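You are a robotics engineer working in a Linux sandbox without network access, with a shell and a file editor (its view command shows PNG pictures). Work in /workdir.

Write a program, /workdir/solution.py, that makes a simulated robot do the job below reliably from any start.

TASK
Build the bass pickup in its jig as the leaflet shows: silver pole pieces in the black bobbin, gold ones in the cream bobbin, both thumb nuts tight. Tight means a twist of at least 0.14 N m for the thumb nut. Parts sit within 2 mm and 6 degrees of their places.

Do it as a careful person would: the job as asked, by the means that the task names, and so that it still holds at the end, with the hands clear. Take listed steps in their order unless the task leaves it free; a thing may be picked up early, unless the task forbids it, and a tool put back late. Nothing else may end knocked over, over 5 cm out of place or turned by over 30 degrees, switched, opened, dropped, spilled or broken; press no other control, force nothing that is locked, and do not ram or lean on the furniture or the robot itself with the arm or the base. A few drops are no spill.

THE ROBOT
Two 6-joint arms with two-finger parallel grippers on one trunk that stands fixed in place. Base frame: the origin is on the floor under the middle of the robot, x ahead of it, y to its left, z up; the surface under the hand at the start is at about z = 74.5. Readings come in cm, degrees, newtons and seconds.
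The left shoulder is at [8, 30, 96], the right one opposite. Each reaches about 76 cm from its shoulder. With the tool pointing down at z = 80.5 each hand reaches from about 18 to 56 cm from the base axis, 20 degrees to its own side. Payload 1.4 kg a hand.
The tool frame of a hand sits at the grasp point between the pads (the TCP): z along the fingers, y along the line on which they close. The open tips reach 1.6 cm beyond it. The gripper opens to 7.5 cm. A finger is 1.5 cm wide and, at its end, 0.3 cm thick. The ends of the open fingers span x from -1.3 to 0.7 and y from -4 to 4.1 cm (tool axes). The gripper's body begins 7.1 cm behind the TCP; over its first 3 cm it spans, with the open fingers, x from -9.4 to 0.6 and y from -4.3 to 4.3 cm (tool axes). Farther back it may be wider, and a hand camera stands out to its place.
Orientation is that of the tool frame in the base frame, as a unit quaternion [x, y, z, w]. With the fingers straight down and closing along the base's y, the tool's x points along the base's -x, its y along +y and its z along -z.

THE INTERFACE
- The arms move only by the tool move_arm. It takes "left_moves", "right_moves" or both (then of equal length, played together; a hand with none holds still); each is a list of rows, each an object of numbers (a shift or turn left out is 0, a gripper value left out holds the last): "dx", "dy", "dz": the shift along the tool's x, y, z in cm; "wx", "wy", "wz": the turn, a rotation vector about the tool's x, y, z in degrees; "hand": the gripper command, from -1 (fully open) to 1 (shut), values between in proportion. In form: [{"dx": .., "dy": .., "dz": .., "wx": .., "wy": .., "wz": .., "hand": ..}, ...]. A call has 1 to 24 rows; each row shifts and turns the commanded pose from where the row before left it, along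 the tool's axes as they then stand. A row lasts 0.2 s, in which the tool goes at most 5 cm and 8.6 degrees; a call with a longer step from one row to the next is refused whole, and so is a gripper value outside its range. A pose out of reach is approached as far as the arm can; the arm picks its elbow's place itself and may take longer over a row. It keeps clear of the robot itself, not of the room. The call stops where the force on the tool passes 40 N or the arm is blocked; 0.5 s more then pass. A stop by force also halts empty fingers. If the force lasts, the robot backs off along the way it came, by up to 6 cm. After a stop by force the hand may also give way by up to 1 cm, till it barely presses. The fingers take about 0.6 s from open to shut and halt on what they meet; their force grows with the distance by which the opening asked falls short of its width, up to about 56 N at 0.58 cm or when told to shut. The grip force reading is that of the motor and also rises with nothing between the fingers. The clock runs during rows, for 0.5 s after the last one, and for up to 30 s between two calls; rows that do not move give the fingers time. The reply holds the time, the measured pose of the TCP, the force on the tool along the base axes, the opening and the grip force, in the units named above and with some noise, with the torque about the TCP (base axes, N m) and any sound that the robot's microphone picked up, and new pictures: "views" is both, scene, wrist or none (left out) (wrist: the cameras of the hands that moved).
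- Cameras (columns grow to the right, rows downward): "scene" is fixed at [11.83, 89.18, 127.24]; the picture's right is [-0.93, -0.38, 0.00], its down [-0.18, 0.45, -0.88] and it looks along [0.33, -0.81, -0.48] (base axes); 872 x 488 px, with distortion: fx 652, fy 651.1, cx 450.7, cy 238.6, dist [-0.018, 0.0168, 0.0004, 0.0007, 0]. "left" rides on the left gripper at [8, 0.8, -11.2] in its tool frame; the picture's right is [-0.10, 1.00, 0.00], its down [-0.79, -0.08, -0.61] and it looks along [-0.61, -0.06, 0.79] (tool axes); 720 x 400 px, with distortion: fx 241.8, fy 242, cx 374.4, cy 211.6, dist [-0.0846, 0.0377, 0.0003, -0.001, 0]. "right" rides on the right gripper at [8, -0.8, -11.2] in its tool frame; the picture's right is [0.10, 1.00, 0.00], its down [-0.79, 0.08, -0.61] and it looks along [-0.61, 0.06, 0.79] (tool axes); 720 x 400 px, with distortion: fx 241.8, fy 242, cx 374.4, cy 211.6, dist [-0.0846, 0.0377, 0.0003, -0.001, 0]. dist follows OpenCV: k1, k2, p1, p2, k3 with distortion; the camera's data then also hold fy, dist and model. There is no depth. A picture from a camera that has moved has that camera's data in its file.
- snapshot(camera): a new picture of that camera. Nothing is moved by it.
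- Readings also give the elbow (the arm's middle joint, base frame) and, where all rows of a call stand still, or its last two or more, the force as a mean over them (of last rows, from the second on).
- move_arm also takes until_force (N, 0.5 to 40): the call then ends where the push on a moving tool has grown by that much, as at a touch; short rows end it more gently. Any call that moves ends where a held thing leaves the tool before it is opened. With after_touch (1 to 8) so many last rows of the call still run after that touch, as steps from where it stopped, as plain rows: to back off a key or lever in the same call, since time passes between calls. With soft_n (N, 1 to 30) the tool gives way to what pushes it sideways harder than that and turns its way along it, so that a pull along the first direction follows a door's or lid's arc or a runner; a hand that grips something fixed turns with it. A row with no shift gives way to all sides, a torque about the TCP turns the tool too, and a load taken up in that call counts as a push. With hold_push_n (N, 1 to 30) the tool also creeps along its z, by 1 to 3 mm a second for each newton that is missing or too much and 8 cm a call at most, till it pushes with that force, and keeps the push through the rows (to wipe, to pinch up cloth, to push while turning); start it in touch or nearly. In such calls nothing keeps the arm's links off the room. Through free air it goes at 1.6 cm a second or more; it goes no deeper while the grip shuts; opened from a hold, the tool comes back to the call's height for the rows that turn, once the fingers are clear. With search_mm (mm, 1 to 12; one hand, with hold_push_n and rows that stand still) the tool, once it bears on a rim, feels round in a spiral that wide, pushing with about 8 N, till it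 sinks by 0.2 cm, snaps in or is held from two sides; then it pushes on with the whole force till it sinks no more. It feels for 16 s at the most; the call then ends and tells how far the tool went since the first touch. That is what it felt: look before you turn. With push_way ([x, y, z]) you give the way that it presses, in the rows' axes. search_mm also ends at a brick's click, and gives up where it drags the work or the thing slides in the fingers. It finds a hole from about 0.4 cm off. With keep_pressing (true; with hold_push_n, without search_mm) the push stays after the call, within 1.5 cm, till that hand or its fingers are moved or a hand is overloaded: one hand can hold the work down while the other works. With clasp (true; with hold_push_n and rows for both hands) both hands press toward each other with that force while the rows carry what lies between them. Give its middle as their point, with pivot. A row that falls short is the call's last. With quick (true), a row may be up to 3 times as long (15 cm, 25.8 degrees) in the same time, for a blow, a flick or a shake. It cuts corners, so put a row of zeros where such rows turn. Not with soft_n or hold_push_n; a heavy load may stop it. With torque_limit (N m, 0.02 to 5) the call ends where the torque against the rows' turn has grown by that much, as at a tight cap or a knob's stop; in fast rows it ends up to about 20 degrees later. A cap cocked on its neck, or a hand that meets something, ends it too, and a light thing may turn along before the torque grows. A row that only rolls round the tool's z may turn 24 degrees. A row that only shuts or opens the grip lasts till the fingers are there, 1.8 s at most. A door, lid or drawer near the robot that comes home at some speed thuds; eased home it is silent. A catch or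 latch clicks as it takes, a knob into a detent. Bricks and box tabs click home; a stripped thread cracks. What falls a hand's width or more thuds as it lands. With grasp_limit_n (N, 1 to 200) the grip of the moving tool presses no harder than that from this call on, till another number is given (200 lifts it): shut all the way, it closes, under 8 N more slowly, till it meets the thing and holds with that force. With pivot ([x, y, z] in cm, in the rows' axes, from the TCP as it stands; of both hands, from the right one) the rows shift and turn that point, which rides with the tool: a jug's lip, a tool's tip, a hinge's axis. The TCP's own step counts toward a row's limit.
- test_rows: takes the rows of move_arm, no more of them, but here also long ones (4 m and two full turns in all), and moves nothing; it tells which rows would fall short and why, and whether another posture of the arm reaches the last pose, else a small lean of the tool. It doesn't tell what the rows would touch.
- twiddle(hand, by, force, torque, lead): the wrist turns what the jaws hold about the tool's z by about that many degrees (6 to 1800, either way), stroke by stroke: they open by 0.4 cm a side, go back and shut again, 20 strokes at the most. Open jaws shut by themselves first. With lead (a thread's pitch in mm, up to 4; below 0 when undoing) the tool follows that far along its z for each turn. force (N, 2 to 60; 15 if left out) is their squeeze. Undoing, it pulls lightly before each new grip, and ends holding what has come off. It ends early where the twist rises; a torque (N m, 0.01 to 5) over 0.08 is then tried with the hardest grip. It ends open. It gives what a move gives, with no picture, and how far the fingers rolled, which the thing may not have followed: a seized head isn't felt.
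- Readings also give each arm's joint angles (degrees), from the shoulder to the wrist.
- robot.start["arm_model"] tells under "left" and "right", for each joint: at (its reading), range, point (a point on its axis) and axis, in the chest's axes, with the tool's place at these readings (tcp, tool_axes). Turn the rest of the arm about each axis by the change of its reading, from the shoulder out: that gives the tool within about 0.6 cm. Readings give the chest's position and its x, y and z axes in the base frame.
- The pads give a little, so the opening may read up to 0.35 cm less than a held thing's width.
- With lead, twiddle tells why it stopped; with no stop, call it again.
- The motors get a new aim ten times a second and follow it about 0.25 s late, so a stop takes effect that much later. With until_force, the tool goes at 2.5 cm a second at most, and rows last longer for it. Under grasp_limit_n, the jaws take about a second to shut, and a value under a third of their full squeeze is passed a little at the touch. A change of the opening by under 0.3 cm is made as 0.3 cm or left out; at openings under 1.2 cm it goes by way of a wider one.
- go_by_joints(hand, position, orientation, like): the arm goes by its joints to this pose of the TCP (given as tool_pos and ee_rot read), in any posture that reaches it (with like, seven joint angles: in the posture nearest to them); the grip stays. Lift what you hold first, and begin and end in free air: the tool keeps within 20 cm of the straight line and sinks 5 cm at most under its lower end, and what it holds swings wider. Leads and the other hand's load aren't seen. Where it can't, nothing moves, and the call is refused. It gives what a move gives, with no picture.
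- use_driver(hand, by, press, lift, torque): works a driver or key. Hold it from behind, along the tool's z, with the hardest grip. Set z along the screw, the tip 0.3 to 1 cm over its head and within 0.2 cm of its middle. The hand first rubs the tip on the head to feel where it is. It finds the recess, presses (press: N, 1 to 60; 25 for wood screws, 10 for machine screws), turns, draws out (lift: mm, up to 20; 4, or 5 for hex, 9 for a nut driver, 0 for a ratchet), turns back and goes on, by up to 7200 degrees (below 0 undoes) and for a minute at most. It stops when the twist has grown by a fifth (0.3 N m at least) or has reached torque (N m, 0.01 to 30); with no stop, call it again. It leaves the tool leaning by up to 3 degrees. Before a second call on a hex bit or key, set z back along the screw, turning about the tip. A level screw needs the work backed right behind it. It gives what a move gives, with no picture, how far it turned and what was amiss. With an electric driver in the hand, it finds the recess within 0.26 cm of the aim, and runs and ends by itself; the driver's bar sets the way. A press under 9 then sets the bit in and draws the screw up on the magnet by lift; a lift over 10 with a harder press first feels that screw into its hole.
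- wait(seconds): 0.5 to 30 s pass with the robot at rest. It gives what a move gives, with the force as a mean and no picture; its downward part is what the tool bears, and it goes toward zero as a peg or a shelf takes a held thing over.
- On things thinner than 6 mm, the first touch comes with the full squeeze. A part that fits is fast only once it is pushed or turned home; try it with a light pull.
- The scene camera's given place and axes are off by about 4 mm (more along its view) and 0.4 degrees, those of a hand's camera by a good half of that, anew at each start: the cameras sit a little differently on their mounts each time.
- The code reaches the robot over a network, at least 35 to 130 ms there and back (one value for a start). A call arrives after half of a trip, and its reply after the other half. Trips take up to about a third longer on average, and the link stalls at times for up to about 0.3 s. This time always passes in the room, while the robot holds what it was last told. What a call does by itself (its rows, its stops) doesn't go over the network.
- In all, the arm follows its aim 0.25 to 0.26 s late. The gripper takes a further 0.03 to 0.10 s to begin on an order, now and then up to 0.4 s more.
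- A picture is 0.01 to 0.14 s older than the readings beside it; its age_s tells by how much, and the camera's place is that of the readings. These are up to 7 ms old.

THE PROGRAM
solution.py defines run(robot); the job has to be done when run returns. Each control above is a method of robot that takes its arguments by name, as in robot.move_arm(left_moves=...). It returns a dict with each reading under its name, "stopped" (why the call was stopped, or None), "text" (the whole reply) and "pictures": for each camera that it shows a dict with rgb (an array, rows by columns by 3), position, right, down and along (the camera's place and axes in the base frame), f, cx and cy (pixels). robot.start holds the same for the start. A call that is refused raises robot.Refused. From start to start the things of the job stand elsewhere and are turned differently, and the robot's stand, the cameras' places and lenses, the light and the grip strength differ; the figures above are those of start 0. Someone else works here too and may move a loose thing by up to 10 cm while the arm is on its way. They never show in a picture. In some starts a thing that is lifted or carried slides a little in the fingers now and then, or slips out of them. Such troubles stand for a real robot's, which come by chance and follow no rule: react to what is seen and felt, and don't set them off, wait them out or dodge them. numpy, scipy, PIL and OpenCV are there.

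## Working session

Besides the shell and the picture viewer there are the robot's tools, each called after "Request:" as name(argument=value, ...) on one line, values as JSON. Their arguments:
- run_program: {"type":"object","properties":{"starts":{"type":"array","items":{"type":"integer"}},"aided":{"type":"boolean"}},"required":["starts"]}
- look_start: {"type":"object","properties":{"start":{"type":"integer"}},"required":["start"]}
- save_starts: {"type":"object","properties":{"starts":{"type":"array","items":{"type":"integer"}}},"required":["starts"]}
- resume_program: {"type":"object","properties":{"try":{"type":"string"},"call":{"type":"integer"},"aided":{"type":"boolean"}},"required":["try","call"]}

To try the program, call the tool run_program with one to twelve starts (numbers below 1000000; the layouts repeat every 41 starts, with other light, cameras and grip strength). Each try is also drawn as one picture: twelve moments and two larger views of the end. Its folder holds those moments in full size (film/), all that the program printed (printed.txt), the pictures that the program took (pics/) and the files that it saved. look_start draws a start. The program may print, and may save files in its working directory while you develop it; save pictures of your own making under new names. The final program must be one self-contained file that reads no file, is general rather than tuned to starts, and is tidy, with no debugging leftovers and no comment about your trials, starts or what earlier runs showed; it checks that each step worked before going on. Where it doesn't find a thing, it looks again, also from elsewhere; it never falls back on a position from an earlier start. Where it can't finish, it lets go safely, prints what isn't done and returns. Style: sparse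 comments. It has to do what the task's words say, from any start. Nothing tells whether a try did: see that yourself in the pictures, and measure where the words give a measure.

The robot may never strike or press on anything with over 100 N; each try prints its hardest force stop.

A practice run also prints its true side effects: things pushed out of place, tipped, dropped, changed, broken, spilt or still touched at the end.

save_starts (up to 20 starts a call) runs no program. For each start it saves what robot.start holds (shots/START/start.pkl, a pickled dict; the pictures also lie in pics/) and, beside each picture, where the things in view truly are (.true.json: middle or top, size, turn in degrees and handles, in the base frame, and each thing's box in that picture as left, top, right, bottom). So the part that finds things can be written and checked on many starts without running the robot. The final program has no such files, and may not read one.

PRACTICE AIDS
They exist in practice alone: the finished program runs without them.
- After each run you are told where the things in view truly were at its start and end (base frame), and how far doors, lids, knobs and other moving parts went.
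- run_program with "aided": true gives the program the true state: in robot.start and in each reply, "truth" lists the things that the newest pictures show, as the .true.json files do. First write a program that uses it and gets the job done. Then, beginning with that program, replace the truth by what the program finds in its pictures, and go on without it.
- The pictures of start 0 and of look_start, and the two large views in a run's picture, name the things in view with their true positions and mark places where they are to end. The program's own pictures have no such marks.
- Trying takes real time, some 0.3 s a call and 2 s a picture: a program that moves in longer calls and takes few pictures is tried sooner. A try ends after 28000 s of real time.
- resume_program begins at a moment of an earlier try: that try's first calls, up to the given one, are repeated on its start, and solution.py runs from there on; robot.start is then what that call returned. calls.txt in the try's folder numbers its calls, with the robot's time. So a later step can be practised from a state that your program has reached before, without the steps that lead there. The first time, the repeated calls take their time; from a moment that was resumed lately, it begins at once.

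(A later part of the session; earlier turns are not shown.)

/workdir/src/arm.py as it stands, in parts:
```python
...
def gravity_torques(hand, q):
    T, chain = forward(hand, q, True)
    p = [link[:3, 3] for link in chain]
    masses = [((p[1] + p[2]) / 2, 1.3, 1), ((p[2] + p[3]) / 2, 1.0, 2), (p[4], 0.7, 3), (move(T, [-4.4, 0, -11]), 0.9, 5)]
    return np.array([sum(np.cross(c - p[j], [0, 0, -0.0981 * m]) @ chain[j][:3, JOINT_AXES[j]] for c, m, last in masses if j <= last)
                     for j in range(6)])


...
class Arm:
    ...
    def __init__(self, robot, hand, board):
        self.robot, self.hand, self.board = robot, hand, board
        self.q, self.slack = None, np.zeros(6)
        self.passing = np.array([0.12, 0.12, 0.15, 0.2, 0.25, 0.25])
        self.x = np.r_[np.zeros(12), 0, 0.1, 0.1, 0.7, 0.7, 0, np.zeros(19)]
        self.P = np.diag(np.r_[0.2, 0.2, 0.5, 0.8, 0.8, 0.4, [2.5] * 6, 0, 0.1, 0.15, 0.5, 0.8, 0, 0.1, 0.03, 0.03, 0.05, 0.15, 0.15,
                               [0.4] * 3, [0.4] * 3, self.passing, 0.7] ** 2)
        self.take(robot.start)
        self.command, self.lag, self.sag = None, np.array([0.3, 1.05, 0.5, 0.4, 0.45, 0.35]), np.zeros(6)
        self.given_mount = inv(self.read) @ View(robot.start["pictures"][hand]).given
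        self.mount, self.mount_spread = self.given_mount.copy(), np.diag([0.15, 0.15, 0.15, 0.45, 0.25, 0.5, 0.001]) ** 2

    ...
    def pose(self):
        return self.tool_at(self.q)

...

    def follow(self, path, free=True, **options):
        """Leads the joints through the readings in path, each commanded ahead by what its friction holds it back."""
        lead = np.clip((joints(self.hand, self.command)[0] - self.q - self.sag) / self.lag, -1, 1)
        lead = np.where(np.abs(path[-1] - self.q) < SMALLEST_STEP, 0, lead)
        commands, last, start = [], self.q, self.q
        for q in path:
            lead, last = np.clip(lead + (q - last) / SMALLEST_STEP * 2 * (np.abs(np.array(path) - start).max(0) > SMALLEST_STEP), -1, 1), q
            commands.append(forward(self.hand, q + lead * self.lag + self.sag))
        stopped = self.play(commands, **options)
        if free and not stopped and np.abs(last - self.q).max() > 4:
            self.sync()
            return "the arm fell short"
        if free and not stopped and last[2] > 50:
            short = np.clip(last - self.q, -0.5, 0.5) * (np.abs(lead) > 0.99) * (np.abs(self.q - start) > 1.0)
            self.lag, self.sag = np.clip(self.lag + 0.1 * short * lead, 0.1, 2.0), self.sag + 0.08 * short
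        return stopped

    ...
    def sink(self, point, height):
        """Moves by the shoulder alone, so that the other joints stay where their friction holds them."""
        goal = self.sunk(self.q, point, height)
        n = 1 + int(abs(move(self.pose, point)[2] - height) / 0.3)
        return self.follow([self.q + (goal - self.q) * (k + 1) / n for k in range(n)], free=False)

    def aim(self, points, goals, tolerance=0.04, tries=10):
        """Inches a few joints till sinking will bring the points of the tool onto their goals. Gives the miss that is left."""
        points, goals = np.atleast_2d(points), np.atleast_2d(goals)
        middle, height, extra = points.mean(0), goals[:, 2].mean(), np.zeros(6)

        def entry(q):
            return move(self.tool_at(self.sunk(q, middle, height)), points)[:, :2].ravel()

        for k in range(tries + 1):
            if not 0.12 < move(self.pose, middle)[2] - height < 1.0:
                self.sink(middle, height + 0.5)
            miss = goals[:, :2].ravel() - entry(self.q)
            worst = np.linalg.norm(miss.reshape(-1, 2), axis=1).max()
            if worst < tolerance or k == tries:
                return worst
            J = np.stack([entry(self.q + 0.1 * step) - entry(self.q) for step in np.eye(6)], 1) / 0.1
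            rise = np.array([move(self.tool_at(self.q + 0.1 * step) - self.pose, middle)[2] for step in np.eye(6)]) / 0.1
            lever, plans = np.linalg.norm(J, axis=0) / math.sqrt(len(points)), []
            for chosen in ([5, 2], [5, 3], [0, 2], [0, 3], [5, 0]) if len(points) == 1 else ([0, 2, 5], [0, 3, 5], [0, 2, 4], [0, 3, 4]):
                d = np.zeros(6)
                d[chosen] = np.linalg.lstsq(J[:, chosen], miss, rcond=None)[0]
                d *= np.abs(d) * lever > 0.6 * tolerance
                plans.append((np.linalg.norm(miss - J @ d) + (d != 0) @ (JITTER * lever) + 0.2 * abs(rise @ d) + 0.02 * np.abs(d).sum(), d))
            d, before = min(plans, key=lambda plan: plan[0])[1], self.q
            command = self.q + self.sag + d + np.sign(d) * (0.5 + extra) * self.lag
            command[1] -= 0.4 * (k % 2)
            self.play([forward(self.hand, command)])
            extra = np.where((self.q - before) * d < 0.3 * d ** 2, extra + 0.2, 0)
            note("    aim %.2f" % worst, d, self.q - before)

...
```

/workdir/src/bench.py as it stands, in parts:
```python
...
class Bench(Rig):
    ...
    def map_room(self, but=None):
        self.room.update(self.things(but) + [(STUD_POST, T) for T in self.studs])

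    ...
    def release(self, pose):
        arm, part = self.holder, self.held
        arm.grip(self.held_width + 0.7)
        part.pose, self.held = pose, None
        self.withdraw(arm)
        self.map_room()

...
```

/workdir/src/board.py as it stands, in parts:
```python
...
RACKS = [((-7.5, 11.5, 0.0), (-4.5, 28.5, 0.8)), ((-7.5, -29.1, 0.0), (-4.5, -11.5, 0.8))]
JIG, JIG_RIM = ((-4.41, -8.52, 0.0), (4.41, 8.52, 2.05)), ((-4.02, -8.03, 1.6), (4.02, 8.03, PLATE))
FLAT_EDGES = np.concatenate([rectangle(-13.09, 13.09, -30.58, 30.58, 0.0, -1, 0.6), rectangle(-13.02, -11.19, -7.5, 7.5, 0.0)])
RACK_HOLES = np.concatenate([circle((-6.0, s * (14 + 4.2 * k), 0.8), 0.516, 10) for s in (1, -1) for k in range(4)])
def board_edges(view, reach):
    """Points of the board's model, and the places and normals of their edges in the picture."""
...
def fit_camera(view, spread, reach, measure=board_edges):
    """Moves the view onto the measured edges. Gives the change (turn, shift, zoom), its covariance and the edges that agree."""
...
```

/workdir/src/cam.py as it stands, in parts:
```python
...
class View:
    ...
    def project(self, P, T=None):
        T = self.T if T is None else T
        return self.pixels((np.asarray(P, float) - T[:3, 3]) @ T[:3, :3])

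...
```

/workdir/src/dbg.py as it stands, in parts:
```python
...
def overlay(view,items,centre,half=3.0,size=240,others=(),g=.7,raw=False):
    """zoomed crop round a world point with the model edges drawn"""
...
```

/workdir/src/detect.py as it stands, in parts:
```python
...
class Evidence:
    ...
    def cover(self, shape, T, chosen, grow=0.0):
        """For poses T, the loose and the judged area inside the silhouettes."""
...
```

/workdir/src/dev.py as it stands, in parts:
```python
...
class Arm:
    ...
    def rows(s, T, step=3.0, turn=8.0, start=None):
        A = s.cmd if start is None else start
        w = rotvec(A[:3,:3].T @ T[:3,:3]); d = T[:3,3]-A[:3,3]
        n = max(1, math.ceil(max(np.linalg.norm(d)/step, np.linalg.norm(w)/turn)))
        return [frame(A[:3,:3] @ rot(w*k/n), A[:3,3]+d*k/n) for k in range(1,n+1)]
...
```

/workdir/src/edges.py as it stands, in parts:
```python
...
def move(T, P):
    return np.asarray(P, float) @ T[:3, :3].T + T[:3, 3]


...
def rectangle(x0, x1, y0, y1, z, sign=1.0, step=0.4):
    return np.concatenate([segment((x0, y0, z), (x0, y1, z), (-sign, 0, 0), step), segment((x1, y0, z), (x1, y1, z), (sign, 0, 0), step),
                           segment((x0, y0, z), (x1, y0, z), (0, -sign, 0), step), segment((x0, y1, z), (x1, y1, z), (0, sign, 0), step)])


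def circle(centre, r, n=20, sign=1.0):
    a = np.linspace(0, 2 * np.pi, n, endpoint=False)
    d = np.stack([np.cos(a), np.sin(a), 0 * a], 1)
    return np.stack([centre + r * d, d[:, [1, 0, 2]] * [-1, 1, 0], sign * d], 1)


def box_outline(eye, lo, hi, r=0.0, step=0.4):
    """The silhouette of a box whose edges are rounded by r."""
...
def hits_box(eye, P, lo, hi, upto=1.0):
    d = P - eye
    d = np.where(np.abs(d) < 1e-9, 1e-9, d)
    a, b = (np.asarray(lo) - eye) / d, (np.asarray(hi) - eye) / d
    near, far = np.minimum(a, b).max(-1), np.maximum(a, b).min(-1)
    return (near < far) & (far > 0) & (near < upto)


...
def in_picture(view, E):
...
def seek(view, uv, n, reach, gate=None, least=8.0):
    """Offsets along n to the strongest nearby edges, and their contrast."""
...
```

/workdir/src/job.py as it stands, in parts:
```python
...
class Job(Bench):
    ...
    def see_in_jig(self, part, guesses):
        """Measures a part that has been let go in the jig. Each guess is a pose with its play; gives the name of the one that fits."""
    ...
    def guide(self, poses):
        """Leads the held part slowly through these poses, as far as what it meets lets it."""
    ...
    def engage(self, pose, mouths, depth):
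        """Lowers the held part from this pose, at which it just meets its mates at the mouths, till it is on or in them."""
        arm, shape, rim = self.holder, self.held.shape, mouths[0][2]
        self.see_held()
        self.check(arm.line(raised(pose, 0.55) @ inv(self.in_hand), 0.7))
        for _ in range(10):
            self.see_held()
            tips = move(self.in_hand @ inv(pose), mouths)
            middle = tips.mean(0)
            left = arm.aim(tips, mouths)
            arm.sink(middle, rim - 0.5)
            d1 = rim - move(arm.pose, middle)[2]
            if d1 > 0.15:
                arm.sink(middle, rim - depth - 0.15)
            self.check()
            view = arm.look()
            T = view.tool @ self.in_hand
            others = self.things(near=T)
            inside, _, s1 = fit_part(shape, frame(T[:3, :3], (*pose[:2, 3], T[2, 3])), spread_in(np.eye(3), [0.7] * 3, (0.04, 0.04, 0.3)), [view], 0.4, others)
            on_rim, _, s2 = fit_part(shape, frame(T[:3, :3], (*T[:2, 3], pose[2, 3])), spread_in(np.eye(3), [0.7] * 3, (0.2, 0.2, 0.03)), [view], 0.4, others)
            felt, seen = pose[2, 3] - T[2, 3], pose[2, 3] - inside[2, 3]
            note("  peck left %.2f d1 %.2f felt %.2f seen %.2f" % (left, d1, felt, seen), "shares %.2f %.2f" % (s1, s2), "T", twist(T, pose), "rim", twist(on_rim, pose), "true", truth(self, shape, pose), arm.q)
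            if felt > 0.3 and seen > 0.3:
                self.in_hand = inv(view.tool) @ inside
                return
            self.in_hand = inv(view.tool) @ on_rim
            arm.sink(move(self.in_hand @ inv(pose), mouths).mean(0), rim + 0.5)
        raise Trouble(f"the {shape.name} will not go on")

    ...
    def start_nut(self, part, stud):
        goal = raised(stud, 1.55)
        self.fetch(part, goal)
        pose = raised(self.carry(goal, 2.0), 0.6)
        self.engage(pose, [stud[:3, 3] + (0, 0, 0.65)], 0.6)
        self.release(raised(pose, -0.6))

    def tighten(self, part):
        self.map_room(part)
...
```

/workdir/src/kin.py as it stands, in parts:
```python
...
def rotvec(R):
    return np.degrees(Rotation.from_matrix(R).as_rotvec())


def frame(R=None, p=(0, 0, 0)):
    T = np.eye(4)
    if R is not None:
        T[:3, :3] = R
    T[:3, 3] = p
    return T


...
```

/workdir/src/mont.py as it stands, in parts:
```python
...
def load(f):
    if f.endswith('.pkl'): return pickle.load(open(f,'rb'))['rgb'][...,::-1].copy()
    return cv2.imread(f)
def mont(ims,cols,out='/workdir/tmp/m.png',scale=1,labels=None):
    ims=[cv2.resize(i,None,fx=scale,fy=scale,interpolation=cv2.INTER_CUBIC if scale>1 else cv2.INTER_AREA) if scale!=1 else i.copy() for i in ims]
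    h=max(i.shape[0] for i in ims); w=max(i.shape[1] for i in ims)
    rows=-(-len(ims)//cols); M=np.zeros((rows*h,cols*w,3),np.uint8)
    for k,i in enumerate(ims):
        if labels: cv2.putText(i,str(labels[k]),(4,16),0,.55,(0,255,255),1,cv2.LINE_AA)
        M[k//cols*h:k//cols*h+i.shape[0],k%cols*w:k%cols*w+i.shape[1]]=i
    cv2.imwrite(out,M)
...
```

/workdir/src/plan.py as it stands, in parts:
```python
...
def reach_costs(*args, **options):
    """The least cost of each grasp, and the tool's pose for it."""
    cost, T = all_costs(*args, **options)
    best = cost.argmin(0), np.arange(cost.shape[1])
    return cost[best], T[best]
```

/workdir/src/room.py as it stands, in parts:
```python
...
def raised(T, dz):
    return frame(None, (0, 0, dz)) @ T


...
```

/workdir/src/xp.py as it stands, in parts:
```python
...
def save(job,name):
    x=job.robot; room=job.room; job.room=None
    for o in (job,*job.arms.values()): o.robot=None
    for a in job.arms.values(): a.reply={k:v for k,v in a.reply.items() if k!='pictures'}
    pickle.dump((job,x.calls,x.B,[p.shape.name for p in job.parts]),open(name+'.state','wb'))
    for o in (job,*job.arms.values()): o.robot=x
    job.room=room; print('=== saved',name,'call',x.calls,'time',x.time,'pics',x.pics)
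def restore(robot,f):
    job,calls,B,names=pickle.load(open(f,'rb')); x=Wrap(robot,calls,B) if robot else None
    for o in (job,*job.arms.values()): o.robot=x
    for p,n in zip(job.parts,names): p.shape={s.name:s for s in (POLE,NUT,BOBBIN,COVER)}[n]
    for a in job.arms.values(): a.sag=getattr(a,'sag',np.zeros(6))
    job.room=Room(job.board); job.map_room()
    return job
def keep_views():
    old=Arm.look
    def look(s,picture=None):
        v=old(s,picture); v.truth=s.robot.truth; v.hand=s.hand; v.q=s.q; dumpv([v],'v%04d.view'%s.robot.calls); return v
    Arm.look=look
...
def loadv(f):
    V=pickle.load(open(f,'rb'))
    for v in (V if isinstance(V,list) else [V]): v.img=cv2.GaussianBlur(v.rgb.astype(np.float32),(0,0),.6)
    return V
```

```bash
cd /workdir; cat > tmp/fr.py <<'E'
import sys,glob; sys.path.insert(0,'/workdir/src')
from xp import *
import matplotlib; matplotlib.use('Agg')
E
cat > tmp/fr.py <<'E'
import sys,glob; sys.path.insert(0,'/workdir/src')
from xp import *
for f in sorted(glob.glob('/workdir/runs/046*/fr.pkl')):
  R=pickle.load(open(f,'rb'))
  for hand in HANDS:
    b,c,q=(np.array([r[k] for r in R if r[0]==hand]) for k in (1,2,3)); tq=np.array([gravity_torques(hand,x) for x in q])
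    print(f[-16:-7],hand)
    for j in range(6):
        d=q[:,j]-b[:,j]; on=abs(d)>.15; s=np.sign(d)[on]; y=(c-q)[on,j]; t=tq[on,j]
        out=[]
        for A in (np.c_[s,s*0+1],np.c_[s,s*0+1,s*(abs(t)-abs(t).mean()),t-t.mean()]):
            w=np.linalg.lstsq(A,y,rcond=None)[0]; out.append('%s rms %.2f'%(w,(y-A@w).std()))
        print('  ',j,on.sum(),'tq %.1f..%.1f'%(t.min(),t.max()),*out)
E
python3 tmp/fr.py
```

```text
46_start0 left
   0 54 tq 0.0..0.0 [0.24 0.03] rms 0.07 [0.24 0.03 0.   0.  ] rms 0.07
   1 54 tq 4.3..12.8 [ 0.97 -0.15] rms 0.25 [ 0.97 -0.15  0.07 -0.02] rms 0.17
   2 54 tq 4.5..6.0 [ 0.45 -0.14] rms 0.21 [ 0.45 -0.14 -0.19  0.02] rms 0.20
   3 54 tq -0.3..1.0 [0.44 0.04] rms 0.19 [ 0.44  0.04 -0.11 -0.03] rms 0.19
   4 54 tq -0.2..0.2 [ 0.5  -0.03] rms 0.12 [ 0.5  -0.03 -0.07  0.05] rms 0.12
   5 54 tq -0.0..0.0 [ 0.36 -0.02] rms 0.12 [ 0.36 -0.02  0.    0.  ] rms 0.12
46_start0 right
   0 54 tq 0.0..0.0 [ 0.31 -0.01] rms 0.07 [ 0.31 -0.01  0.    0.  ] rms 0.07
   1 53 tq 5.2..12.8 [ 1.   -0.16] rms 0.26 [ 1.   -0.16  0.07 -0.02] rms 0.17
   2 54 tq 4.7..6.3 [ 0.49 -0.08] rms 0.23 [ 0.49 -0.08 -0.12 -0.04] rms 0.23
   3 54 tq 0.1..1.2 [ 0.44 -0.01] rms 0.18 [ 0.45 -0.01 -0.05  0.1 ] rms 0.18
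   4 54 tq -0.2..0.3 [0.58 0.02] rms 0.12 [ 0.58  0.02  0.   -0.08] rms 0.12
   5 54 tq -0.0..0.0 [0.47 0.  ] rms 0.12 [ 0.47  0.   -0.    0.  ] rms 0.12
46_start4 left
   0 54 tq 0.0..0.0 [ 0.27 -0.02] rms 0.08 [ 0.27 -0.02  0.    0.  ] rms 0.08
   1 54 tq 4.8..11.8 [ 0.87 -0.1 ] rms 0.26 [ 0.87 -0.11  0.08 -0.  ] rms 0.16
   2 54 tq 4.4..5.5 [ 0.52 -0.14] rms 0.22 [ 0.52 -0.14  0.11 -0.11] rms 0.21
   3 54 tq -0.3..0.7 [0.52 0.03] rms 0.19 [ 0.52  0.03  0.17 -0.05] rms 0.18
   4 54 tq -0.3..0.3 [ 0.62 -0.02] rms 0.12 [ 0.62 -0.02  0.   -0.07] rms 0.12
   5 54 tq -0.0..0.0 [0.37 0.02] rms 0.14 [ 0.37  0.02 -0.    0.  ] rms 0.14
46_start4 right
   0 54 tq 0.0..0.0 [ 0.27 -0.01] rms 0.08 [ 0.27 -0.01  0.    0.  ] rms 0.08
   1 54 tq 3.1..12.6 [ 0.93 -0.12] rms 0.25 [ 0.93 -0.12  0.08 -0.01] rms 0.15
   2 54 tq 4.7..6.1 [ 0.5  -0.15] rms 0.20 [ 0.5  -0.15 -0.15 -0.07] rms 0.20
   3 54 tq -0.0..1.1 [0.54 0.03] rms 0.18 [ 0.54  0.03  0.04 -0.1 ] rms 0.18
   4 54 tq -0.4..0.2 [0.51 0.  ] rms 0.12 [ 0.51  0.   -0.21 -0.04] rms 0.12
   5 54 tq -0.0..0.0 [0.38 0.04] rms 0.12 [ 0.38  0.04 -0.    0.  ] rms 0.12
46_start7 left
   0 54 tq 0.0..0.0 [ 0.29 -0.01] rms 0.09 [ 0.29 -0.01  0.    0.  ] rms 0.09
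   1 54 tq 4.8..12.8 [ 0.95 -0.17] rms 0.27 [ 0.95 -0.17  0.08 -0.02] rms 0.20
   2 54 tq 4.5..5.5 [ 0.5  -0.12] rms 0.27 [ 0.5  -0.12 -0.27 -0.07] rms 0.26
   3 54 tq -0.2..1.0 [0.53 0.  ] rms 0.22 [ 0.53  0.    0.18 -0.07] rms 0.21
   4 54 tq -0.3..0.1 [0.51 0.  ] rms 0.10 [0.51 0.   0.06 0.15] rms 0.10
   5 54 tq -0.0..0.0 [ 0.39 -0.01] rms 0.11 [ 0.39 -0.01 -0.    0.  ] rms 0.11
46_start7 right
   0 54 tq 0.0..0.0 [ 0.24 -0.01] rms 0.08 [ 0.24 -0.01  0.    0.  ] rms 0.08
   1 54 tq 4.9..11.7 [ 0.95 -0.15] rms 0.20 [ 0.95 -0.15  0.07  0.  ] rms 0.14
   2 53 tq 4.8..5.8 [ 0.63 -0.12] rms 0.17 [ 0.63 -0.12  0.01 -0.03] rms 0.17
   3 54 tq 0.1..1.3 [0.59 0.03] rms 0.17 [0.59 0.03 0.06 0.05] rms 0.16
   4 54 tq -0.1..0.2 [0.47 0.  ] rms 0.13 [ 0.47  0.   -0.02 -0.25] rms 0.13
   5 54 tq -0.0..0.0 [0.46 0.03] rms 0.11 [0.46 0.03 0.   0.  ] rms 0.11
```

```bash
cd /workdir; cat > tmp/be.py <<'E'
import sys; sys.path.insert(0,'/workdir/src')
from xp import *
v=loadv(sys.argv[1])[0]
P,q,n=board_edges(v,2); e=((v.project(P)-q)*n).sum(1)
im=cv2.resize(v.rgb[...,::-1],None,fx=2,fy=2,interpolation=cv2.INTER_CUBIC); im=(255*(im/255.)**.7).astype(np.uint8)
eye=v.T[:3,3]
E=np.concatenate([FLAT_EDGES, box_outline(eye, *RACKS[0]), box_outline(eye, *RACKS[1]), box_outline(eye, *JIG, 0.28, 0.25),box_outline(eye, *JIG_RIM, 0.0, 0.25),RACK_HOLES])
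for a in v.project(E[:,0]):
    if abs(a).max()<2000: cv2.circle(im,tuple(np.int32((a*2+.5)*8)),8,(255,0,255),-1,cv2.LINE_AA,3)
for a,b in zip(q,e): cv2.circle(im,tuple(np.int32((a*2+.5)*8)),8,(0,255,255) if abs(b)<.6 else (0,0,255),-1,cv2.LINE_AA,3)
cv2.imwrite('/workdir/tmp/m.png',im); print(np.sqrt(np.diag(v.spread)),v.T[:3,3],v.f)
E
python3 tmp/be.py runs/044_start0/v0521.view
```

```text
[0.03 0.03 0.04 0.02 0.01 0.01 0.06] [ -4.37 -38.49   7.32] [241.61 241.81]
```

View /workdir/tmp/m.png

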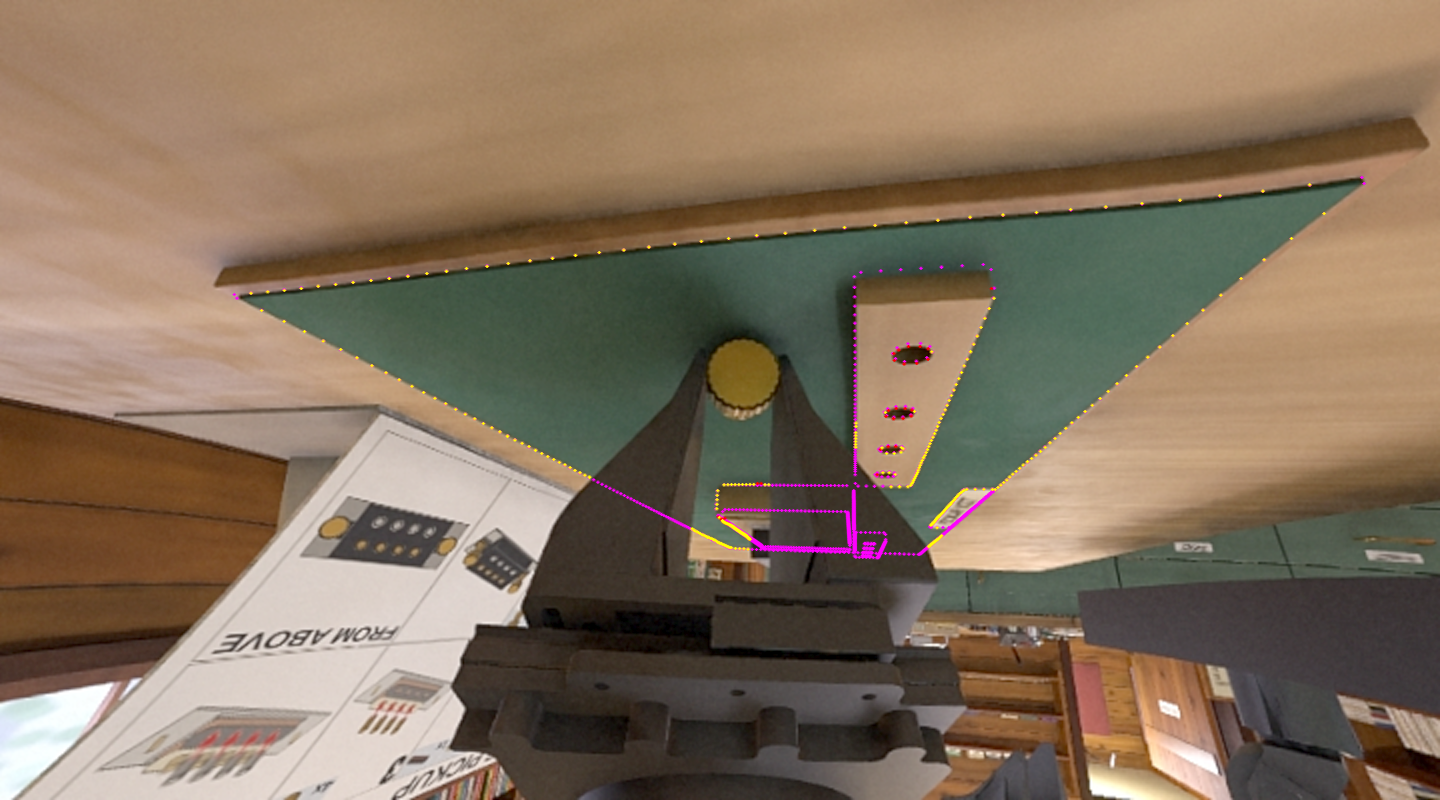

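```bash
cd /workdir; cat > tmp/felt.py <<'E'
import sys,glob; sys.path.insert(0,'/workdir/src')
from xp import *
import board
fs=sorted(glob.glob('/workdir/runs/04[1-4]_start0/v*.view'))[::3]
V=[loadv(f)[0] for f in fs]; V=[v for v in V if v.agree>120]; print(len(V))
def edges(view,reach,t,hx,hy):
    eye=view.T[:3,3]
    F=box_outline(eye,(-hx,-hy,-t),(hx,hy,0),0,0.6)*np.array([1,1,-1])[:,None]
    F=F[abs(F[:,1,2])<.5]
    G=[F,rectangle(-13.02,-11.19,-7.5,7.5,0.0),box_outline(eye,*RACKS[0]),box_outline(eye,*RACKS[1]),box_outline(eye,*JIG,0.28,0.25),box_outline(eye,*JIG_RIM,0.0,0.25)]
    g=np.concatenate([np.full(len(a),k) for k,a in enumerate(G)]); E=np.concatenate(G)
    beyond=E[:,0]+0.15*E[:,2]
    on=~np.any([hits_box(eye,beyond,lo,hi,5) for lo,hi in RACKS+[JIG,JIG_RIM]],0); E=E[on]; g=g[on]
    found=[]
    for ed,gate,gg in [(E,felt_border,g)]+[(RACK_HOLES,hole_border,np.full(len(RACK_HOLES),6))]*(reach<5):
        uv,n,ok=in_picture(view,ed)
        if ok.any():
            off,c=seek(view,uv[ok],n[ok],reach,gate); found.append(np.c_[ed[ok,0],uv[ok]+off[:,None]*n[ok],n[ok],gg[ok],ed[ok,2]][c>0])
    return np.concatenate(found)
for t,hx,hy in ((1e-3,13.09,30.58),(.05,13.1,30.6),(.1,13.1,30.6),(.15,13.1,30.6),(.2,13.1,30.6),(.1,13.05,30.55)):
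    A=0; rows=[]; sh=[]
    for v in V:
        T0,f0=v.T.copy(),v.f.copy()
        def m(view,r):
            a=edges(view,r,t,hx,hy); return a[:,:3],a[:,3:5],a[:,5:7]
        x,_,ag=fit_camera(v,np.diag([1,1,1,.5,.5,.5,.01])**2,6,m); A+=ag; sh.append(x)
        a=edges(v,3,t,hx,hy); e=((a[:,3:5]-v.project(a[:,:3]))*a[:,5:7]).sum(1); rows.append(np.c_[a,e])
        v.T,v.f=T0,f0
    R=np.concatenate(rows); print(t,hx,hy,'agree',A,'med abs',np.median(abs(R[:,-1])).round(3),[ '%d:%.2f/%.2f'%(k,np.median(R[R[:,7]==k,-1]),np.median(abs(R[R[:,7]==k,-1]))) for k in range(7)])
E
time python3 tmp/felt.py
```

```text
76
0.001 13.09 30.58 agree 23219 med abs 0.109 ['0:0.01/0.08', '1:-0.04/0.10', '2:0.08/0.12', '3:-0.13/0.18', '4:-0.01/0.09', '5:-0.10/0.30', '6:-0.15/0.23']
0.05 13.1 30.6 agree 23243 med abs 0.113 ['0:0.02/0.08', '1:-0.04/0.10', '2:0.08/0.13', '3:-0.13/0.19', '4:0.00/0.09', '5:-0.09/0.30', '6:-0.15/0.23']
0.1 13.1 30.6 agree 23334 med abs 0.112 ['0:0.02/0.08', '1:-0.04/0.10', '2:0.08/0.13', '3:-0.13/0.19', '4:0.00/0.09', '5:-0.09/0.29', '6:-0.15/0.22']
0.15 13.1 30.6 agree 23396 med abs 0.11 ['0:0.02/0.08', '1:-0.04/0.09', '2:0.08/0.13', '3:-0.13/0.19', '4:0.01/0.09', '5:-0.08/0.29', '6:-0.15/0.21']
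0.2 13.1 30.6 agree 23415 med abs 0.108 ['0:0.02/0.08', '1:-0.05/0.09', '2:0.08/0.12', '3:-0.12/0.19', '4:0.01/0.09', '5:-0.08/0.30', '6:-0.15/0.22']
0.1 13.05 30.55 agree 23084 med abs 0.112 ['0:-0.04/0.08', '1:0.00/0.07', '2:0.06/0.13', '3:-0.15/0.19', '4:-0.04/0.10', '5:-0.12/0.33', '6:-0.14/0.22']
real	0m17.833s
user	0m16.425s
sys	0m0.490s
```

```bash
cd /workdir; cat >> tmp/felt.py <<'E'
print()
from collections import defaultdict
D=defaultdict(list); t,hx,hy=.15,13.1,30.6
fs=sorted(glob.glob('/workdir/runs/04[1-4]_start0/v*.view'))
for f in fs:
    v=loadv(f)[0]
    if v.agree<120: continue
    def m(view,r):
        a=edges(view,r,t,hx,hy); return a[:,:3],a[:,3:5],a[:,5:7]
    x,_,ag=fit_camera(v,np.diag([1,1,1,.5,.5,.5,.01])**2,10,m)
    if abs(x[3:6]).max()>.1: print(f[-22:],x,ag,v.agree)
    a=edges(v,5,t,hx,hy); e=((a[:,3:5]-v.project(a[:,:3]))*a[:,5:7]).sum(1)*np.linalg.norm(a[:,:3]-v.T[:3,3],axis=1)/242
    for r,ee in zip(a,e):
        k=int(r[7])
        if k in(2,3):
            lo,hi=RACKS[k-2]; key=(k,*[('lo' if abs(r[i]-lo[i])<.01 else 'hi' if abs(r[i]-hi[i])<.01 else '-') for i in range(3)])
        elif k==0: key=(0,round(r[0]) if abs(r[0])>13.09 else '-',round(r[1]) if abs(r[1])>30.59 else '-',round(r[2],2))
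        else: continue
        D[key].append(ee)
for k in sorted(D,key=str): print(k,len(D[k]),np.percentile(D[k],[25,50,75]).round(3))
E
sed -i 's/^for t,hx,hy in ((1e-3.*/for t,hx,hy in ():/' tmp/felt.py; python3 tmp/felt.py
```

```text
76

/042_start0/v0332.view [ 0.03  0.12 -0.01  0.01 -0.13  0.01  0.  ] 399 364
/042_start0/v0334.view [ 0.03  0.05 -0.01  0.   -0.18 -0.01 -0.  ] 277 231
/042_start0/v0336.view [ 0.06 -0.01  0.05  0.03 -0.17 -0.05 -0.  ] 279 242
/042_start0/v0338.view [ 0.06  0.06  0.03  0.02 -0.24 -0.03 -0.  ] 341 310
/044_start0/v0515.view [-0.    0.14  0.04  0.05 -0.14  0.03 -0.  ] 414 386
/044_start0/v0517.view [ 0.    0.05  0.    0.02 -0.19  0.01 -0.  ] 332 311
/044_start0/v0519.view [ 0.02  0.06  0.05  0.04 -0.19  0.01 -0.  ] 308 297
/044_start0/v0521.view [ 0.02  0.04  0.01  0.02 -0.19  0.01  0.  ] 356 352
(0, '-', -31, np.float64(-0.15)) 267 [-0.01 -0.    0.  ]
(0, '-', -31, np.float64(0.0)) 2425 [-0.02 -0.01  0.01]
(0, '-', 31, np.float64(-0.15)) 35 [-0.01 -0.    0.01]
(0, '-', 31, np.float64(0.0)) 2403 [-0.    0.01  0.02]
(0, -13, '-', np.float64(-0.15)) 527 [-0.02 -0.01 -0.  ]
(0, -13, '-', np.float64(0.0)) 2844 [0.01 0.02 0.03]
(0, 13, '-', np.float64(0.0)) 11368 [-0.01  0.    0.01]
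(2, '-', 'hi', 'hi') 69 [0.03 0.04 0.04]
(2, '-', 'hi', 'lo') 7 [-0.    0.    0.01]
(2, '-', 'lo', 'hi') 37 [-0.01  0.01  0.01]
(2, '-', 'lo', 'lo') 523 [-0.02 -0.    0.01]
(2, 'hi', '-', 'hi') 2641 [-0.    0.01  0.01]
(2, 'hi', '-', 'lo') 163 [-0.01  0.01  0.02]
(2, 'hi', 'hi', '-') 3 [-0.04 -0.04 -0.  ]
(2, 'hi', 'lo', '-') 126 [-0.03 -0.02 -0.01]
(2, 'lo', '-', 'hi') 545 [0.01 0.02 0.03]
(2, 'lo', '-', 'lo') 576 [-0.02 -0.    0.01]
(2, 'lo', 'hi', '-') 22 [-0.05 -0.    0.02]
(2, 'lo', 'lo', '-') 90 [-0.06 -0.02  0.  ]
(3, '-', 'hi', 'hi') 27 [0.   0.01 0.03]
(3, '-', 'hi', 'lo') 945 [-0.05 -0.03 -0.02]
(3, '-', 'lo', 'lo') 41 [-0.05 -0.04 -0.03]
(3, 'hi', '-', 'hi') 2133 [-0.02 -0.01 -0.  ]
(3, 'hi', '-', 'lo') 134 [-0.01  0.01  0.05]
(3, 'hi', 'hi', '-') 200 [-0.04 -0.03 -0.01]
(3, 'hi', 'lo', '-') 19 [-0.04 -0.02  0.01]
(3, 'lo', '-', 'hi') 1217 [0.01 0.01 0.02]
(3, 'lo', '-', 'lo') 1006 [-0.06 -0.04 -0.02]
(3, 'lo', 'hi', '-') 102 [-0.04 -0.02  0.  ]
(3, 'lo', 'lo', '-') 9 [-0.02 -0.01 -0.  ]
```

```bash
cd /workdir; sed -i 's/t,hx,hy=.15,13.1,30.6/t,hx,hy=float(sys.argv[1]),13.09,30.6/' tmp/felt.py; for t in .2 .27; do python3 tmp/felt.py $t | grep -E "view|^\(0|'lo', 'lo'\)"; done
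```

```text
/042_start0/v0332.view [ 0.07  0.18  0.01  0.03 -0.18  0.01  0.  ] 402 364
/042_start0/v0334.view [ 0.06  0.13  0.02  0.01 -0.29  0.01  0.  ] 277 231
/042_start0/v0336.view [ 0.09  0.07  0.08  0.04 -0.27 -0.04  0.  ] 284 242
/042_start0/v0338.view [ 0.07  0.09  0.03  0.03 -0.32 -0.02  0.  ] 348 310
/042_start0/v0390.view [ 0.09  0.08  0.04 -0.01  0.05  0.1   0.  ] 276 267
/044_start0/v0515.view [ 0.01  0.15  0.04  0.06 -0.17  0.02  0.  ] 414 386
/044_start0/v0517.view [ 0.02  0.06  0.    0.02 -0.24  0.01  0.  ] 332 311
/044_start0/v0519.view [ 0.03  0.07  0.05  0.04 -0.24  0.    0.  ] 308 297
/044_start0/v0521.view [ 0.03  0.05  0.01  0.02 -0.24  0.    0.  ] 355 352
(0, '-', '-', np.float64(-0.2)) 529 [-0.01 -0.01 -0.  ]
(0, '-', '-', np.float64(0.0)) 14209 [-0.01  0.    0.01]
(0, '-', -31, np.float64(-0.2)) 270 [-0.    0.    0.01]
(0, '-', -31, np.float64(0.0)) 2427 [-0.01 -0.    0.01]
(0, '-', 31, np.float64(-0.2)) 35 [-0.01  0.    0.01]
(0, '-', 31, np.float64(0.0)) 2404 [-0.    0.01  0.02]
(2, '-', 'lo', 'lo') 525 [-0.02 -0.    0.01]
(3, '-', 'lo', 'lo') 41 [-0.02 -0.    0.01]
/041_start0/v0186.view [ 0.03 -0.02  0.11 -0.11 -0.04  0.03  0.  ] 394 369
/041_start0/v0188.view [ 0.02 -0.02  0.13 -0.11 -0.04  0.02  0.  ] 373 348
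/041_start0/v0190.view [ 0.02 -0.02  0.12 -0.11 -0.04  0.03  0.  ] 359 348
/042_start0/v0332.view [ 0.1   0.23  0.04  0.05 -0.27  0.01  0.  ] 388 364
/042_start0/v0334.view [ 0.08  0.2   0.05  0.02 -0.43  0.02  0.  ] 269 231
/042_start0/v0336.view [ 0.1   0.13  0.09  0.04 -0.41 -0.02  0.  ] 270 242
/042_start0/v0338.view [ 0.07  0.12  0.03  0.02 -0.45 -0.01  0.  ] 336 310
/042_start0/v0390.view [0.11 0.15 0.03 0.01 0.08 0.15 0.  ] 285 267
/044_start0/v0515.view [ 0.02  0.16  0.05  0.07 -0.23  0.03  0.  ] 391 386
/044_start0/v0517.view [ 0.02  0.06  0.01  0.03 -0.31  0.01  0.  ] 311 311
/044_start0/v0519.view [ 0.03  0.07  0.05  0.04 -0.32  0.    0.  ] 289 297
/044_start0/v0521.view [ 0.03  0.06  0.01  0.03 -0.31  0.    0.  ] 329 352
(0, '-', '-', np.float64(-0.27)) 521 [-0.    0.01  0.01]
(0, '-', '-', np.float64(0.0)) 14215 [-0.01  0.    0.01]
(0, '-', -31, np.float64(-0.27)) 274 [0.   0.01 0.01]
(0, '-', -31, np.float64(0.0)) 2427 [-0.01 -0.    0.01]
(0, '-', 31, np.float64(-0.27)) 35 [0.   0.01 0.01]
(0, '-', 31, np.float64(0.0)) 2404 [-0.    0.01  0.02]
(2, '-', 'lo', 'lo') 525 [-0.02 -0.    0.01]
(3, '-', 'lo', 'lo') 42 [0.03 0.04 0.06]
```

```bash
cd /workdir; python3 - <<'E'
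def sub(f,a,b,n=1):
    s=open(f).read(); assert s.count(a)>=1,(f,a); open(f,'w').write(s.replace(a,b) if n==0 else s.replace(a,b,n))
sub('src/board.py',"FLAT_EDGES = np.concatenate([rectangle(-13.09, 13.09, -30.58, 30.58, 0.0, -1, 0.6), rectangle(-13.02, -11.19, -7.5, 7.5, 0.0)])",
"FELT, LABEL = ((-13.09, -30.6, -0.2), (13.09, 30.6, 0.0)), rectangle(-13.02, -11.19, -7.5, 7.5, 0.0)")
sub('src/board.py',"""np.concatenate([FLAT_EDGES, box_outline(eye, *RACKS[0]), box_outline(eye, *RACKS[1]), box_outline(eye, *JIG, 0.28, 0.25),
                        box_outline(eye, *JIG_RIM, 0.0, 0.25)])""","""np.concatenate([box_outline(eye, *FELT, 0.0, 0.6) * [[1], [1], [-1]], LABEL, box_outline(eye, *RACKS[0]), box_outline(eye, *RACKS[1]),
                        box_outline(eye, *JIG, 0.28, 0.25), box_outline(eye, *JIG_RIM, 0.0, 0.25)])""")
sub('src/arm.py',"None, np.array([0.3, 1.05, 0.5, 0.4, 0.45, 0.35]), np.zeros(6)","None, np.array([0.27, 0.95, 0.52, 0.5, 0.53, 0.4]), np.array([0, -0.15, -0.13, 0, 0, 0])")
sub('src/arm.py',"""    def follow(self, path""",'''    def drag(self, q):
        """How far each joint trails its command; the shoulder's friction grows with its load."""
        return self.lag * [1, 0.3 + 0.078 * abs(gravity_torques(self.hand, q)[1]), 1, 1, 1, 1]

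    def follow(self, path''')
sub('src/arm.py',"- self.q - self.sag) / self.lag, -1, 1)","- self.q - self.sag) / self.drag(self.q), -1, 1)")
sub('src/arm.py',"q + lead * self.lag + self.sag))","q + lead * self.drag(q) + self.sag))")
sub('src/arm.py',"np.sign(d) * (0.5 + extra) * self.lag","np.sign(d) * (0.55 + extra) * self.drag(self.q)")
sub('src/arm.py',"""            if not 0.12 < move(self.pose, middle)[2] - height < 1.0:
                self.sink(middle, height + 0.5)
""","""            for more in (0.0, 0.2, 0.4):
                if not 0.15 < move(self.pose, middle)[2] - height < 1.0:
                    self.sink(middle, height + 0.5 + more)
""")
sub('src/job.py',"""            if d1 > 0.15:
                arm.sink(middle, rim - depth - 0.15)
""","""            if d1 > 0.12:
                arm.sink(middle, rim - depth - 0.15)
                if rim - move(arm.pose, middle)[2] < depth - 0.15:
                    note("  wiggle", rim - move(arm.pose, middle)[2])
                    self.guide([frame(None, (x, y, -depth - 0.1)) @ pose for x, y in ((0.15, 0), (0, 0.15), (-0.15, 0), (0, -0.15), (0, 0))])
""")
sub('src/job.py',"""        self.release(raised(pose, -0.6))
""","""        self.release(raised(pose, -0.6))
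        self.see_in_jig(part, [("seated", part.pose, [1.0] * 3, (0.06, 0.06, 0.15))])
""")
sub('src/xp.py',"    for a in job.arms.values(): a.sag=getattr(a,'sag',np.zeros(6))\n","")
E
cat > solution.py <<'E'
import sys
sys.path.insert(0,'/workdir/src')
from xp import *
def run(robot):
    j=restore(robot,'/workdir/runs/043_start0/cover.state'); keep_views()
    for a in j.arms.values(): a.lag,a.sag=np.array([0.27, 0.95, 0.52, 0.5, 0.53, 0.4]), np.array([0, -0.15, -0.13, 0, 0, 0])
    nuts=[p for p in j.parts if p.shape is NUT]
    for k,p in enumerate(nuts):
      for t in range(3):
        try:
            j.start_nut(p,j.studs[k]); save(j,'nut%d'%k); break
        except Exception: traceback.print_exc(file=sys.stdout)
        if j.held: sys.stdout=j.robot.out; return
    sys.stdout=j.robot.out
E
```

```text
(no output)
```

Request:
resume_program(try="043_start0", call=511, aided=true)

```text
start 0: the program ran to its end; ended at 717 s after 27 calls; force stops 0; side effects: none; picture: runs/047_start0/film.png
truly, at the start (base frame, cm): wound bobbin middle [38.6, 30.0, 76.0], turned 79.0 degrees; pole piece middle [47.1, 21.5, 76.5], turned -180.0 degrees; pole piece middle [35.7, -21.8, 75.6], turned 71.0 degrees; pole piece middle [48.8, 47.9, 75.6], turned 6.0 degrees; pole piece middle [37.8, 20.1, 76.5], turned 158.0 degrees; wound bobbin middle [57.3, 14.7, 76.0], turned 99.0 degrees; pole piece middle [28.6, -11.8, 75.6], turned -88.0 degrees; pole piece middle [30.2, 2.8, 75.6], turned -21.0 degrees; pole piece middle [42.8, 3.8, 76.5], turned 109.0 degrees; pole piece middle [29.2, 14.9, 75.6], turned -11.0 degrees; bass pickup cover middle [60.7, -8.7, 76.4], turned -115.0 degrees; thumb nut middle [48.6, -15.4, 76.4], turned -23.0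 degrees; thumb nut middle [46.4, -0.1, 76.5], turned 63.0 degrees; pickup baseplate middle [49.5, 10.0, 78.2], turned -90.0 degrees; pickup kit board middle [49.5, 10.0, 76.1], turned -90.0 degrees; yellow band t-shirt middle [51.2, 60.8, 78.0], its own corners (two of the hem, then the upper outer ends) [[55.4, 63.4, 74.6], [51.5, 59.7, 74.6], [39.9, 63.5, 74.6], [48.2, 64.4, 74.6]], the middle of its top edge [48.1, 62.9, 80.3], 16% lying open
truly, at the end (base frame, cm): wound bobbin middle [48.3, 9.9, 78.3], turned 90.0 degrees; pole piece middle [48.3, 10.9, 78.8], turned 159.0 degrees; pole piece middle [48.3, 7.1, 78.8], turned 7.0 degrees; pole piece middle [48.3, 9.0, 78.8], turned 168.0 degrees; pole piece middle [48.3, 12.8, 78.8], turned -146.0 degrees; pole piece middle [50.7, 8.9, 78.8], turned -37.0 degrees; pole piece middle [50.6, 10.9, 78.8], turned 164.0 degrees; pole piece middle [50.6, 7.1, 78.8], turned 99.0 degrees; pole piece middle [50.7, 12.8, 78.8], turned 149.0 degrees; bass pickup cover middle [49.5, 9.9, 78.7], turned -90.0 degrees; thumb nut middle [49.5, 3.8, 79.9], turned 156.0 degrees; thumb nut middle [46.6, -0.1, 76.4], turned 27.0 degrees; pickup baseplate middle [49.5, 9.9, 78.2], turned -90.0 degrees; pickup kit board middle [49.5, 10.0, 76.1], turned -90.0 degrees; pickup leaflet middle [78.0, 10.0, 87.8], turned -90.0 degrees; yellow band t-shirt middle [51.2, 60.8, 78.0], its own corners (two of the hem, then the upper outer ends) [[55.4, 63.4, 74.6], [51.5, 59.7, 74.6], [39.9, 63.5, 74.6], [48.2, 64.4, 74.6]], the middle of its top edge [48.1, 62.9, 80.3], 16% lying open
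truly, parts that move: piano eighth octave c key slides from 0 (shut) to 10 (open) mm: -0 at the start, -0 to -0 on the way, -0 at the end
```

```bash
cd /workdir; ./lg 047 . 260 | head -90
```

```text
route nut [ -0.93 -25.34   0.99] right cost 1.3 direct 1.3 to [-0.03 -6.14  4.5 ] [0. 0. 1.] G [ 0. 50.  0.] [0.8  0.   1.57]
  refit nut share 0.56 [-0.07  0.02 -1.64  0.    0.02 -0.  ] [390] TRUE[ 0.02 -0.08  0.01] t80 y67 #515
  off [ 0.23 -0.82 -1.48  0.28  0.31 -3.69] [ 10.51  33.41 101.66  26.06  31.5   59.31]
  refit nut share 0.53 [-0.06  0.02  0.31  0.03  0.03 -0.  ] [320] TRUE[-0.01 -0.11  0.01] t80 y67 #517
  off [ 0.03  0.03  0.25  0.06  0.09 -0.02] [ 10.91  37.59 104.92  16.82  30.91  57.3 ]
  closed 2.06 2.15
  refit nut share 0.54 [-0.05  0.01  0.13 -0.01  0.04 -0.  ] [348] TRUE[-0.04 -0.16  0.01] t80 y67 #519
  in hand [-0.93  0.02  1.55] [ 0.77 -0.01 -0.64]
carry cost [0.86]
  held nut share 0.48 [ 0.    0.33  0.    0.01 -0.01  0.01] 368 TRUE[-0.05 -0.01  0.21] t2 y66 #523
  held nut share 0.63 [0.01 0.51 0.01 0.   0.01 0.  ] 369 TRUE[-0.02 -0.03  0.21] t1 y66 #525
    aim 0.07 [ 0.04  0.    0.   -0.24  0.    0.  ] [ 0.12 -0.07 -0.12 -0.62 -0.02 -0.11]
    aim 0.15 [0.   0.   0.   0.54 0.   0.  ] [-0.09 -0.02  0.04  0.53  0.02  0.11]
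  wiggle 0.4094368539392055
  peck left 0.03 d1 0.28 felt 0.78 seen 0.79 shares 0.60 0.31 T [-0.13 -0.03 -0.01  0.04 -0.01 -0.78] rim [ 0.01 -0.06 -0.01  0.03 -0.01 -0.  ] true TRUE[ 0.03 -0.06 -0.6 ] t0 y66 #531 [  20.59   60.07   74.21   29.01   51.22 -108.19]
  in jig seated [-0.02 -6.16  4.48] [  0.1   -0.03 100.  ] seated 0.58 TRUE[ 0.02 -0.04  0.02] t0 y66 #538
=== saved nut0 call 538 time 716.5 pics 8
Traceback (most recent call last):
  File "solution.py", line 11, in run
    j.start_nut(p,j.studs[k]); save(j,'nut%d'%k); break
    ~~~~~~~~~~~^^^^^^^^^^^^^^
  File "/workdir/src/job.py", line 125, in start_nut
    self.fetch(part, goal)
    ~~~~~~~~~~^^^^^^^^^^^^
  File "/workdir/src/bench.py", line 228, in fetch
    arm, T, number, target = self.route(part, goal)
                             ~~~~~~~~~~^^^^^^^^^^^^
  File "/workdir/src/bench.py", line 130, in route
    raise Trouble(f"no way to take the {part.shape.name}")
rig.Trouble: no way to take the nut
Traceback (most recent call last):
  File "solution.py", line 11, in run
    j.start_nut(p,j.studs[k]); save(j,'nut%d'%k); break
    ~~~~~~~~~~~^^^^^^^^^^^^^^
  File "/workdir/src/job.py", line 125, in start_nut
    self.fetch(part, goal)
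    ~~~~~~~~~~^^^^^^^^^^^^
  File "/workdir/src/bench.py", line 228, in fetch
    arm, T, number, target = self.route(part, goal)
                             ~~~~~~~~~~^^^^^^^^^^^^
  File "/workdir/src/bench.py", line 130, in route
    raise Trouble(f"no way to take the {part.shape.name}")
rig.Trouble: no way to take the nut
Traceback (most recent call last):
  File "solution.py", line 11, in run
    j.start_nut(p,j.studs[k]); save(j,'nut%d'%k); break
    ~~~~~~~~~~~^^^^^^^^^^^^^^
  File "/workdir/src/job.py", line 125, in start_nut
    self.fetch(part, goal)
    ~~~~~~~~~~^^^^^^^^^^^^
  File "/workdir/src/bench.py", line 228, in fetch
    arm, T, number, target = self.route(part, goal)
                             ~~~~~~~~~~^^^^^^^^^^^^
  File "/workdir/src/bench.py", line 130, in route
    raise Trouble(f"no way to take the {part.shape.name}")
rig.Trouble: no way to take the nut
```

```bash
cd /workdir; cat > tmp/t1.py <<'E'
import sys; sys.path.insert(0,'/workdir/src')
from xp import *
j=restore(None,'runs/047_start0/nut0.state')
p=[p for p in j.parts if p.shape is NUT][1]; print(p.pose)
j.map_room(p)
G=GRASPS['nut']
for arm in j.arms.values():
  for spare,least in ((.7,.04),(.4,.04),(.4,-.1),(.2,-.3)):
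    c,T=reach_costs(arm,j.room,G,p.pose,spare=spare,least=least); k=c.argmin(); print(arm.hand,spare,least,np.isfinite(c).sum(),c[k],rotvec(DOWN@G.poses[k][:3,:3]),T[k][:3,2],T[k][:3,1])
v=loadv('runs/047_start0/v0538.view')[0]
V=[loadv('runs/047_start0/v%04d.view'%k)[0] for k in (535,538,523)]
mont([overlay(v,[(NUT,p.pose)],p.pose[:3,3],6,440) for v in V],3)
E
ls runs/047_start0/*.view; python3 tmp/t1.py
```

```text
runs/047_start0/v0515.view
runs/047_start0/v0517.view
runs/047_start0/v0519.view
runs/047_start0/v0523.view
runs/047_start0/v0525.view
runs/047_start0/v0531.view
runs/047_start0/v0536.view
runs/047_start0/v0538.view
[[ -0.01  -0.43  -0.9   -3.04]
 [  0.01  -0.9    0.43 -10.09]
 [ -1.    -0.     0.01   1.12]
 [  0.     0.     0.     1.  ]]
left 0.7 0.04 0 inf [  0. 175.   0.] [-0.9   0.43  0.1 ] [-0.43 -0.9  -0.  ]
left 0.4 0.04 0 inf [  0. 175.   0.] [-0.9   0.43  0.1 ] [-0.43 -0.9  -0.  ]
left 0.4 -0.1 0 inf [  0. 175.   0.] [-0.9   0.43  0.1 ] [-0.43 -0.9  -0.  ]
left 0.2 -0.3 0 inf [  0. 175.   0.] [-0.9   0.43  0.1 ] [-0.43 -0.9  -0.  ]
right 0.7 0.04 0 inf [  0. 175.   0.] [-0.9   0.43  0.1 ] [-0.43 -0.9  -0.  ]
right 0.4 0.04 0 inf [  0. 175.   0.] [-0.9   0.43  0.1 ] [-0.43 -0.9  -0.  ]
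right 0.4 -0.1 0 inf [  0. 175.   0.] [-0.9   0.43  0.1 ] [-0.43 -0.9  -0.  ]
right 0.2 -0.3 0 inf [  0. 175.   0.] [-0.9   0.43  0.1 ] [-0.43 -0.9  -0.  ]Traceback (most recent call last):
  File "/workdir/tmp/t1.py", line 11, in <module>
    V=[loadv('runs/047_start0/v%04d.view'%k)[0] for k in (535,538,523)]
       ~~~~~^^^^^^^^^^^^^^^^^^^^^^^^^^^^^^^^
  File "/workdir/src/xp.py", line 51, in loadv
    V=pickle.load(open(f,'rb'))
                  ~~~~^^^^^^^^
FileNotFoundError: [Errno 2] No such file or directory: 'runs/047_start0/v0535.view'
```

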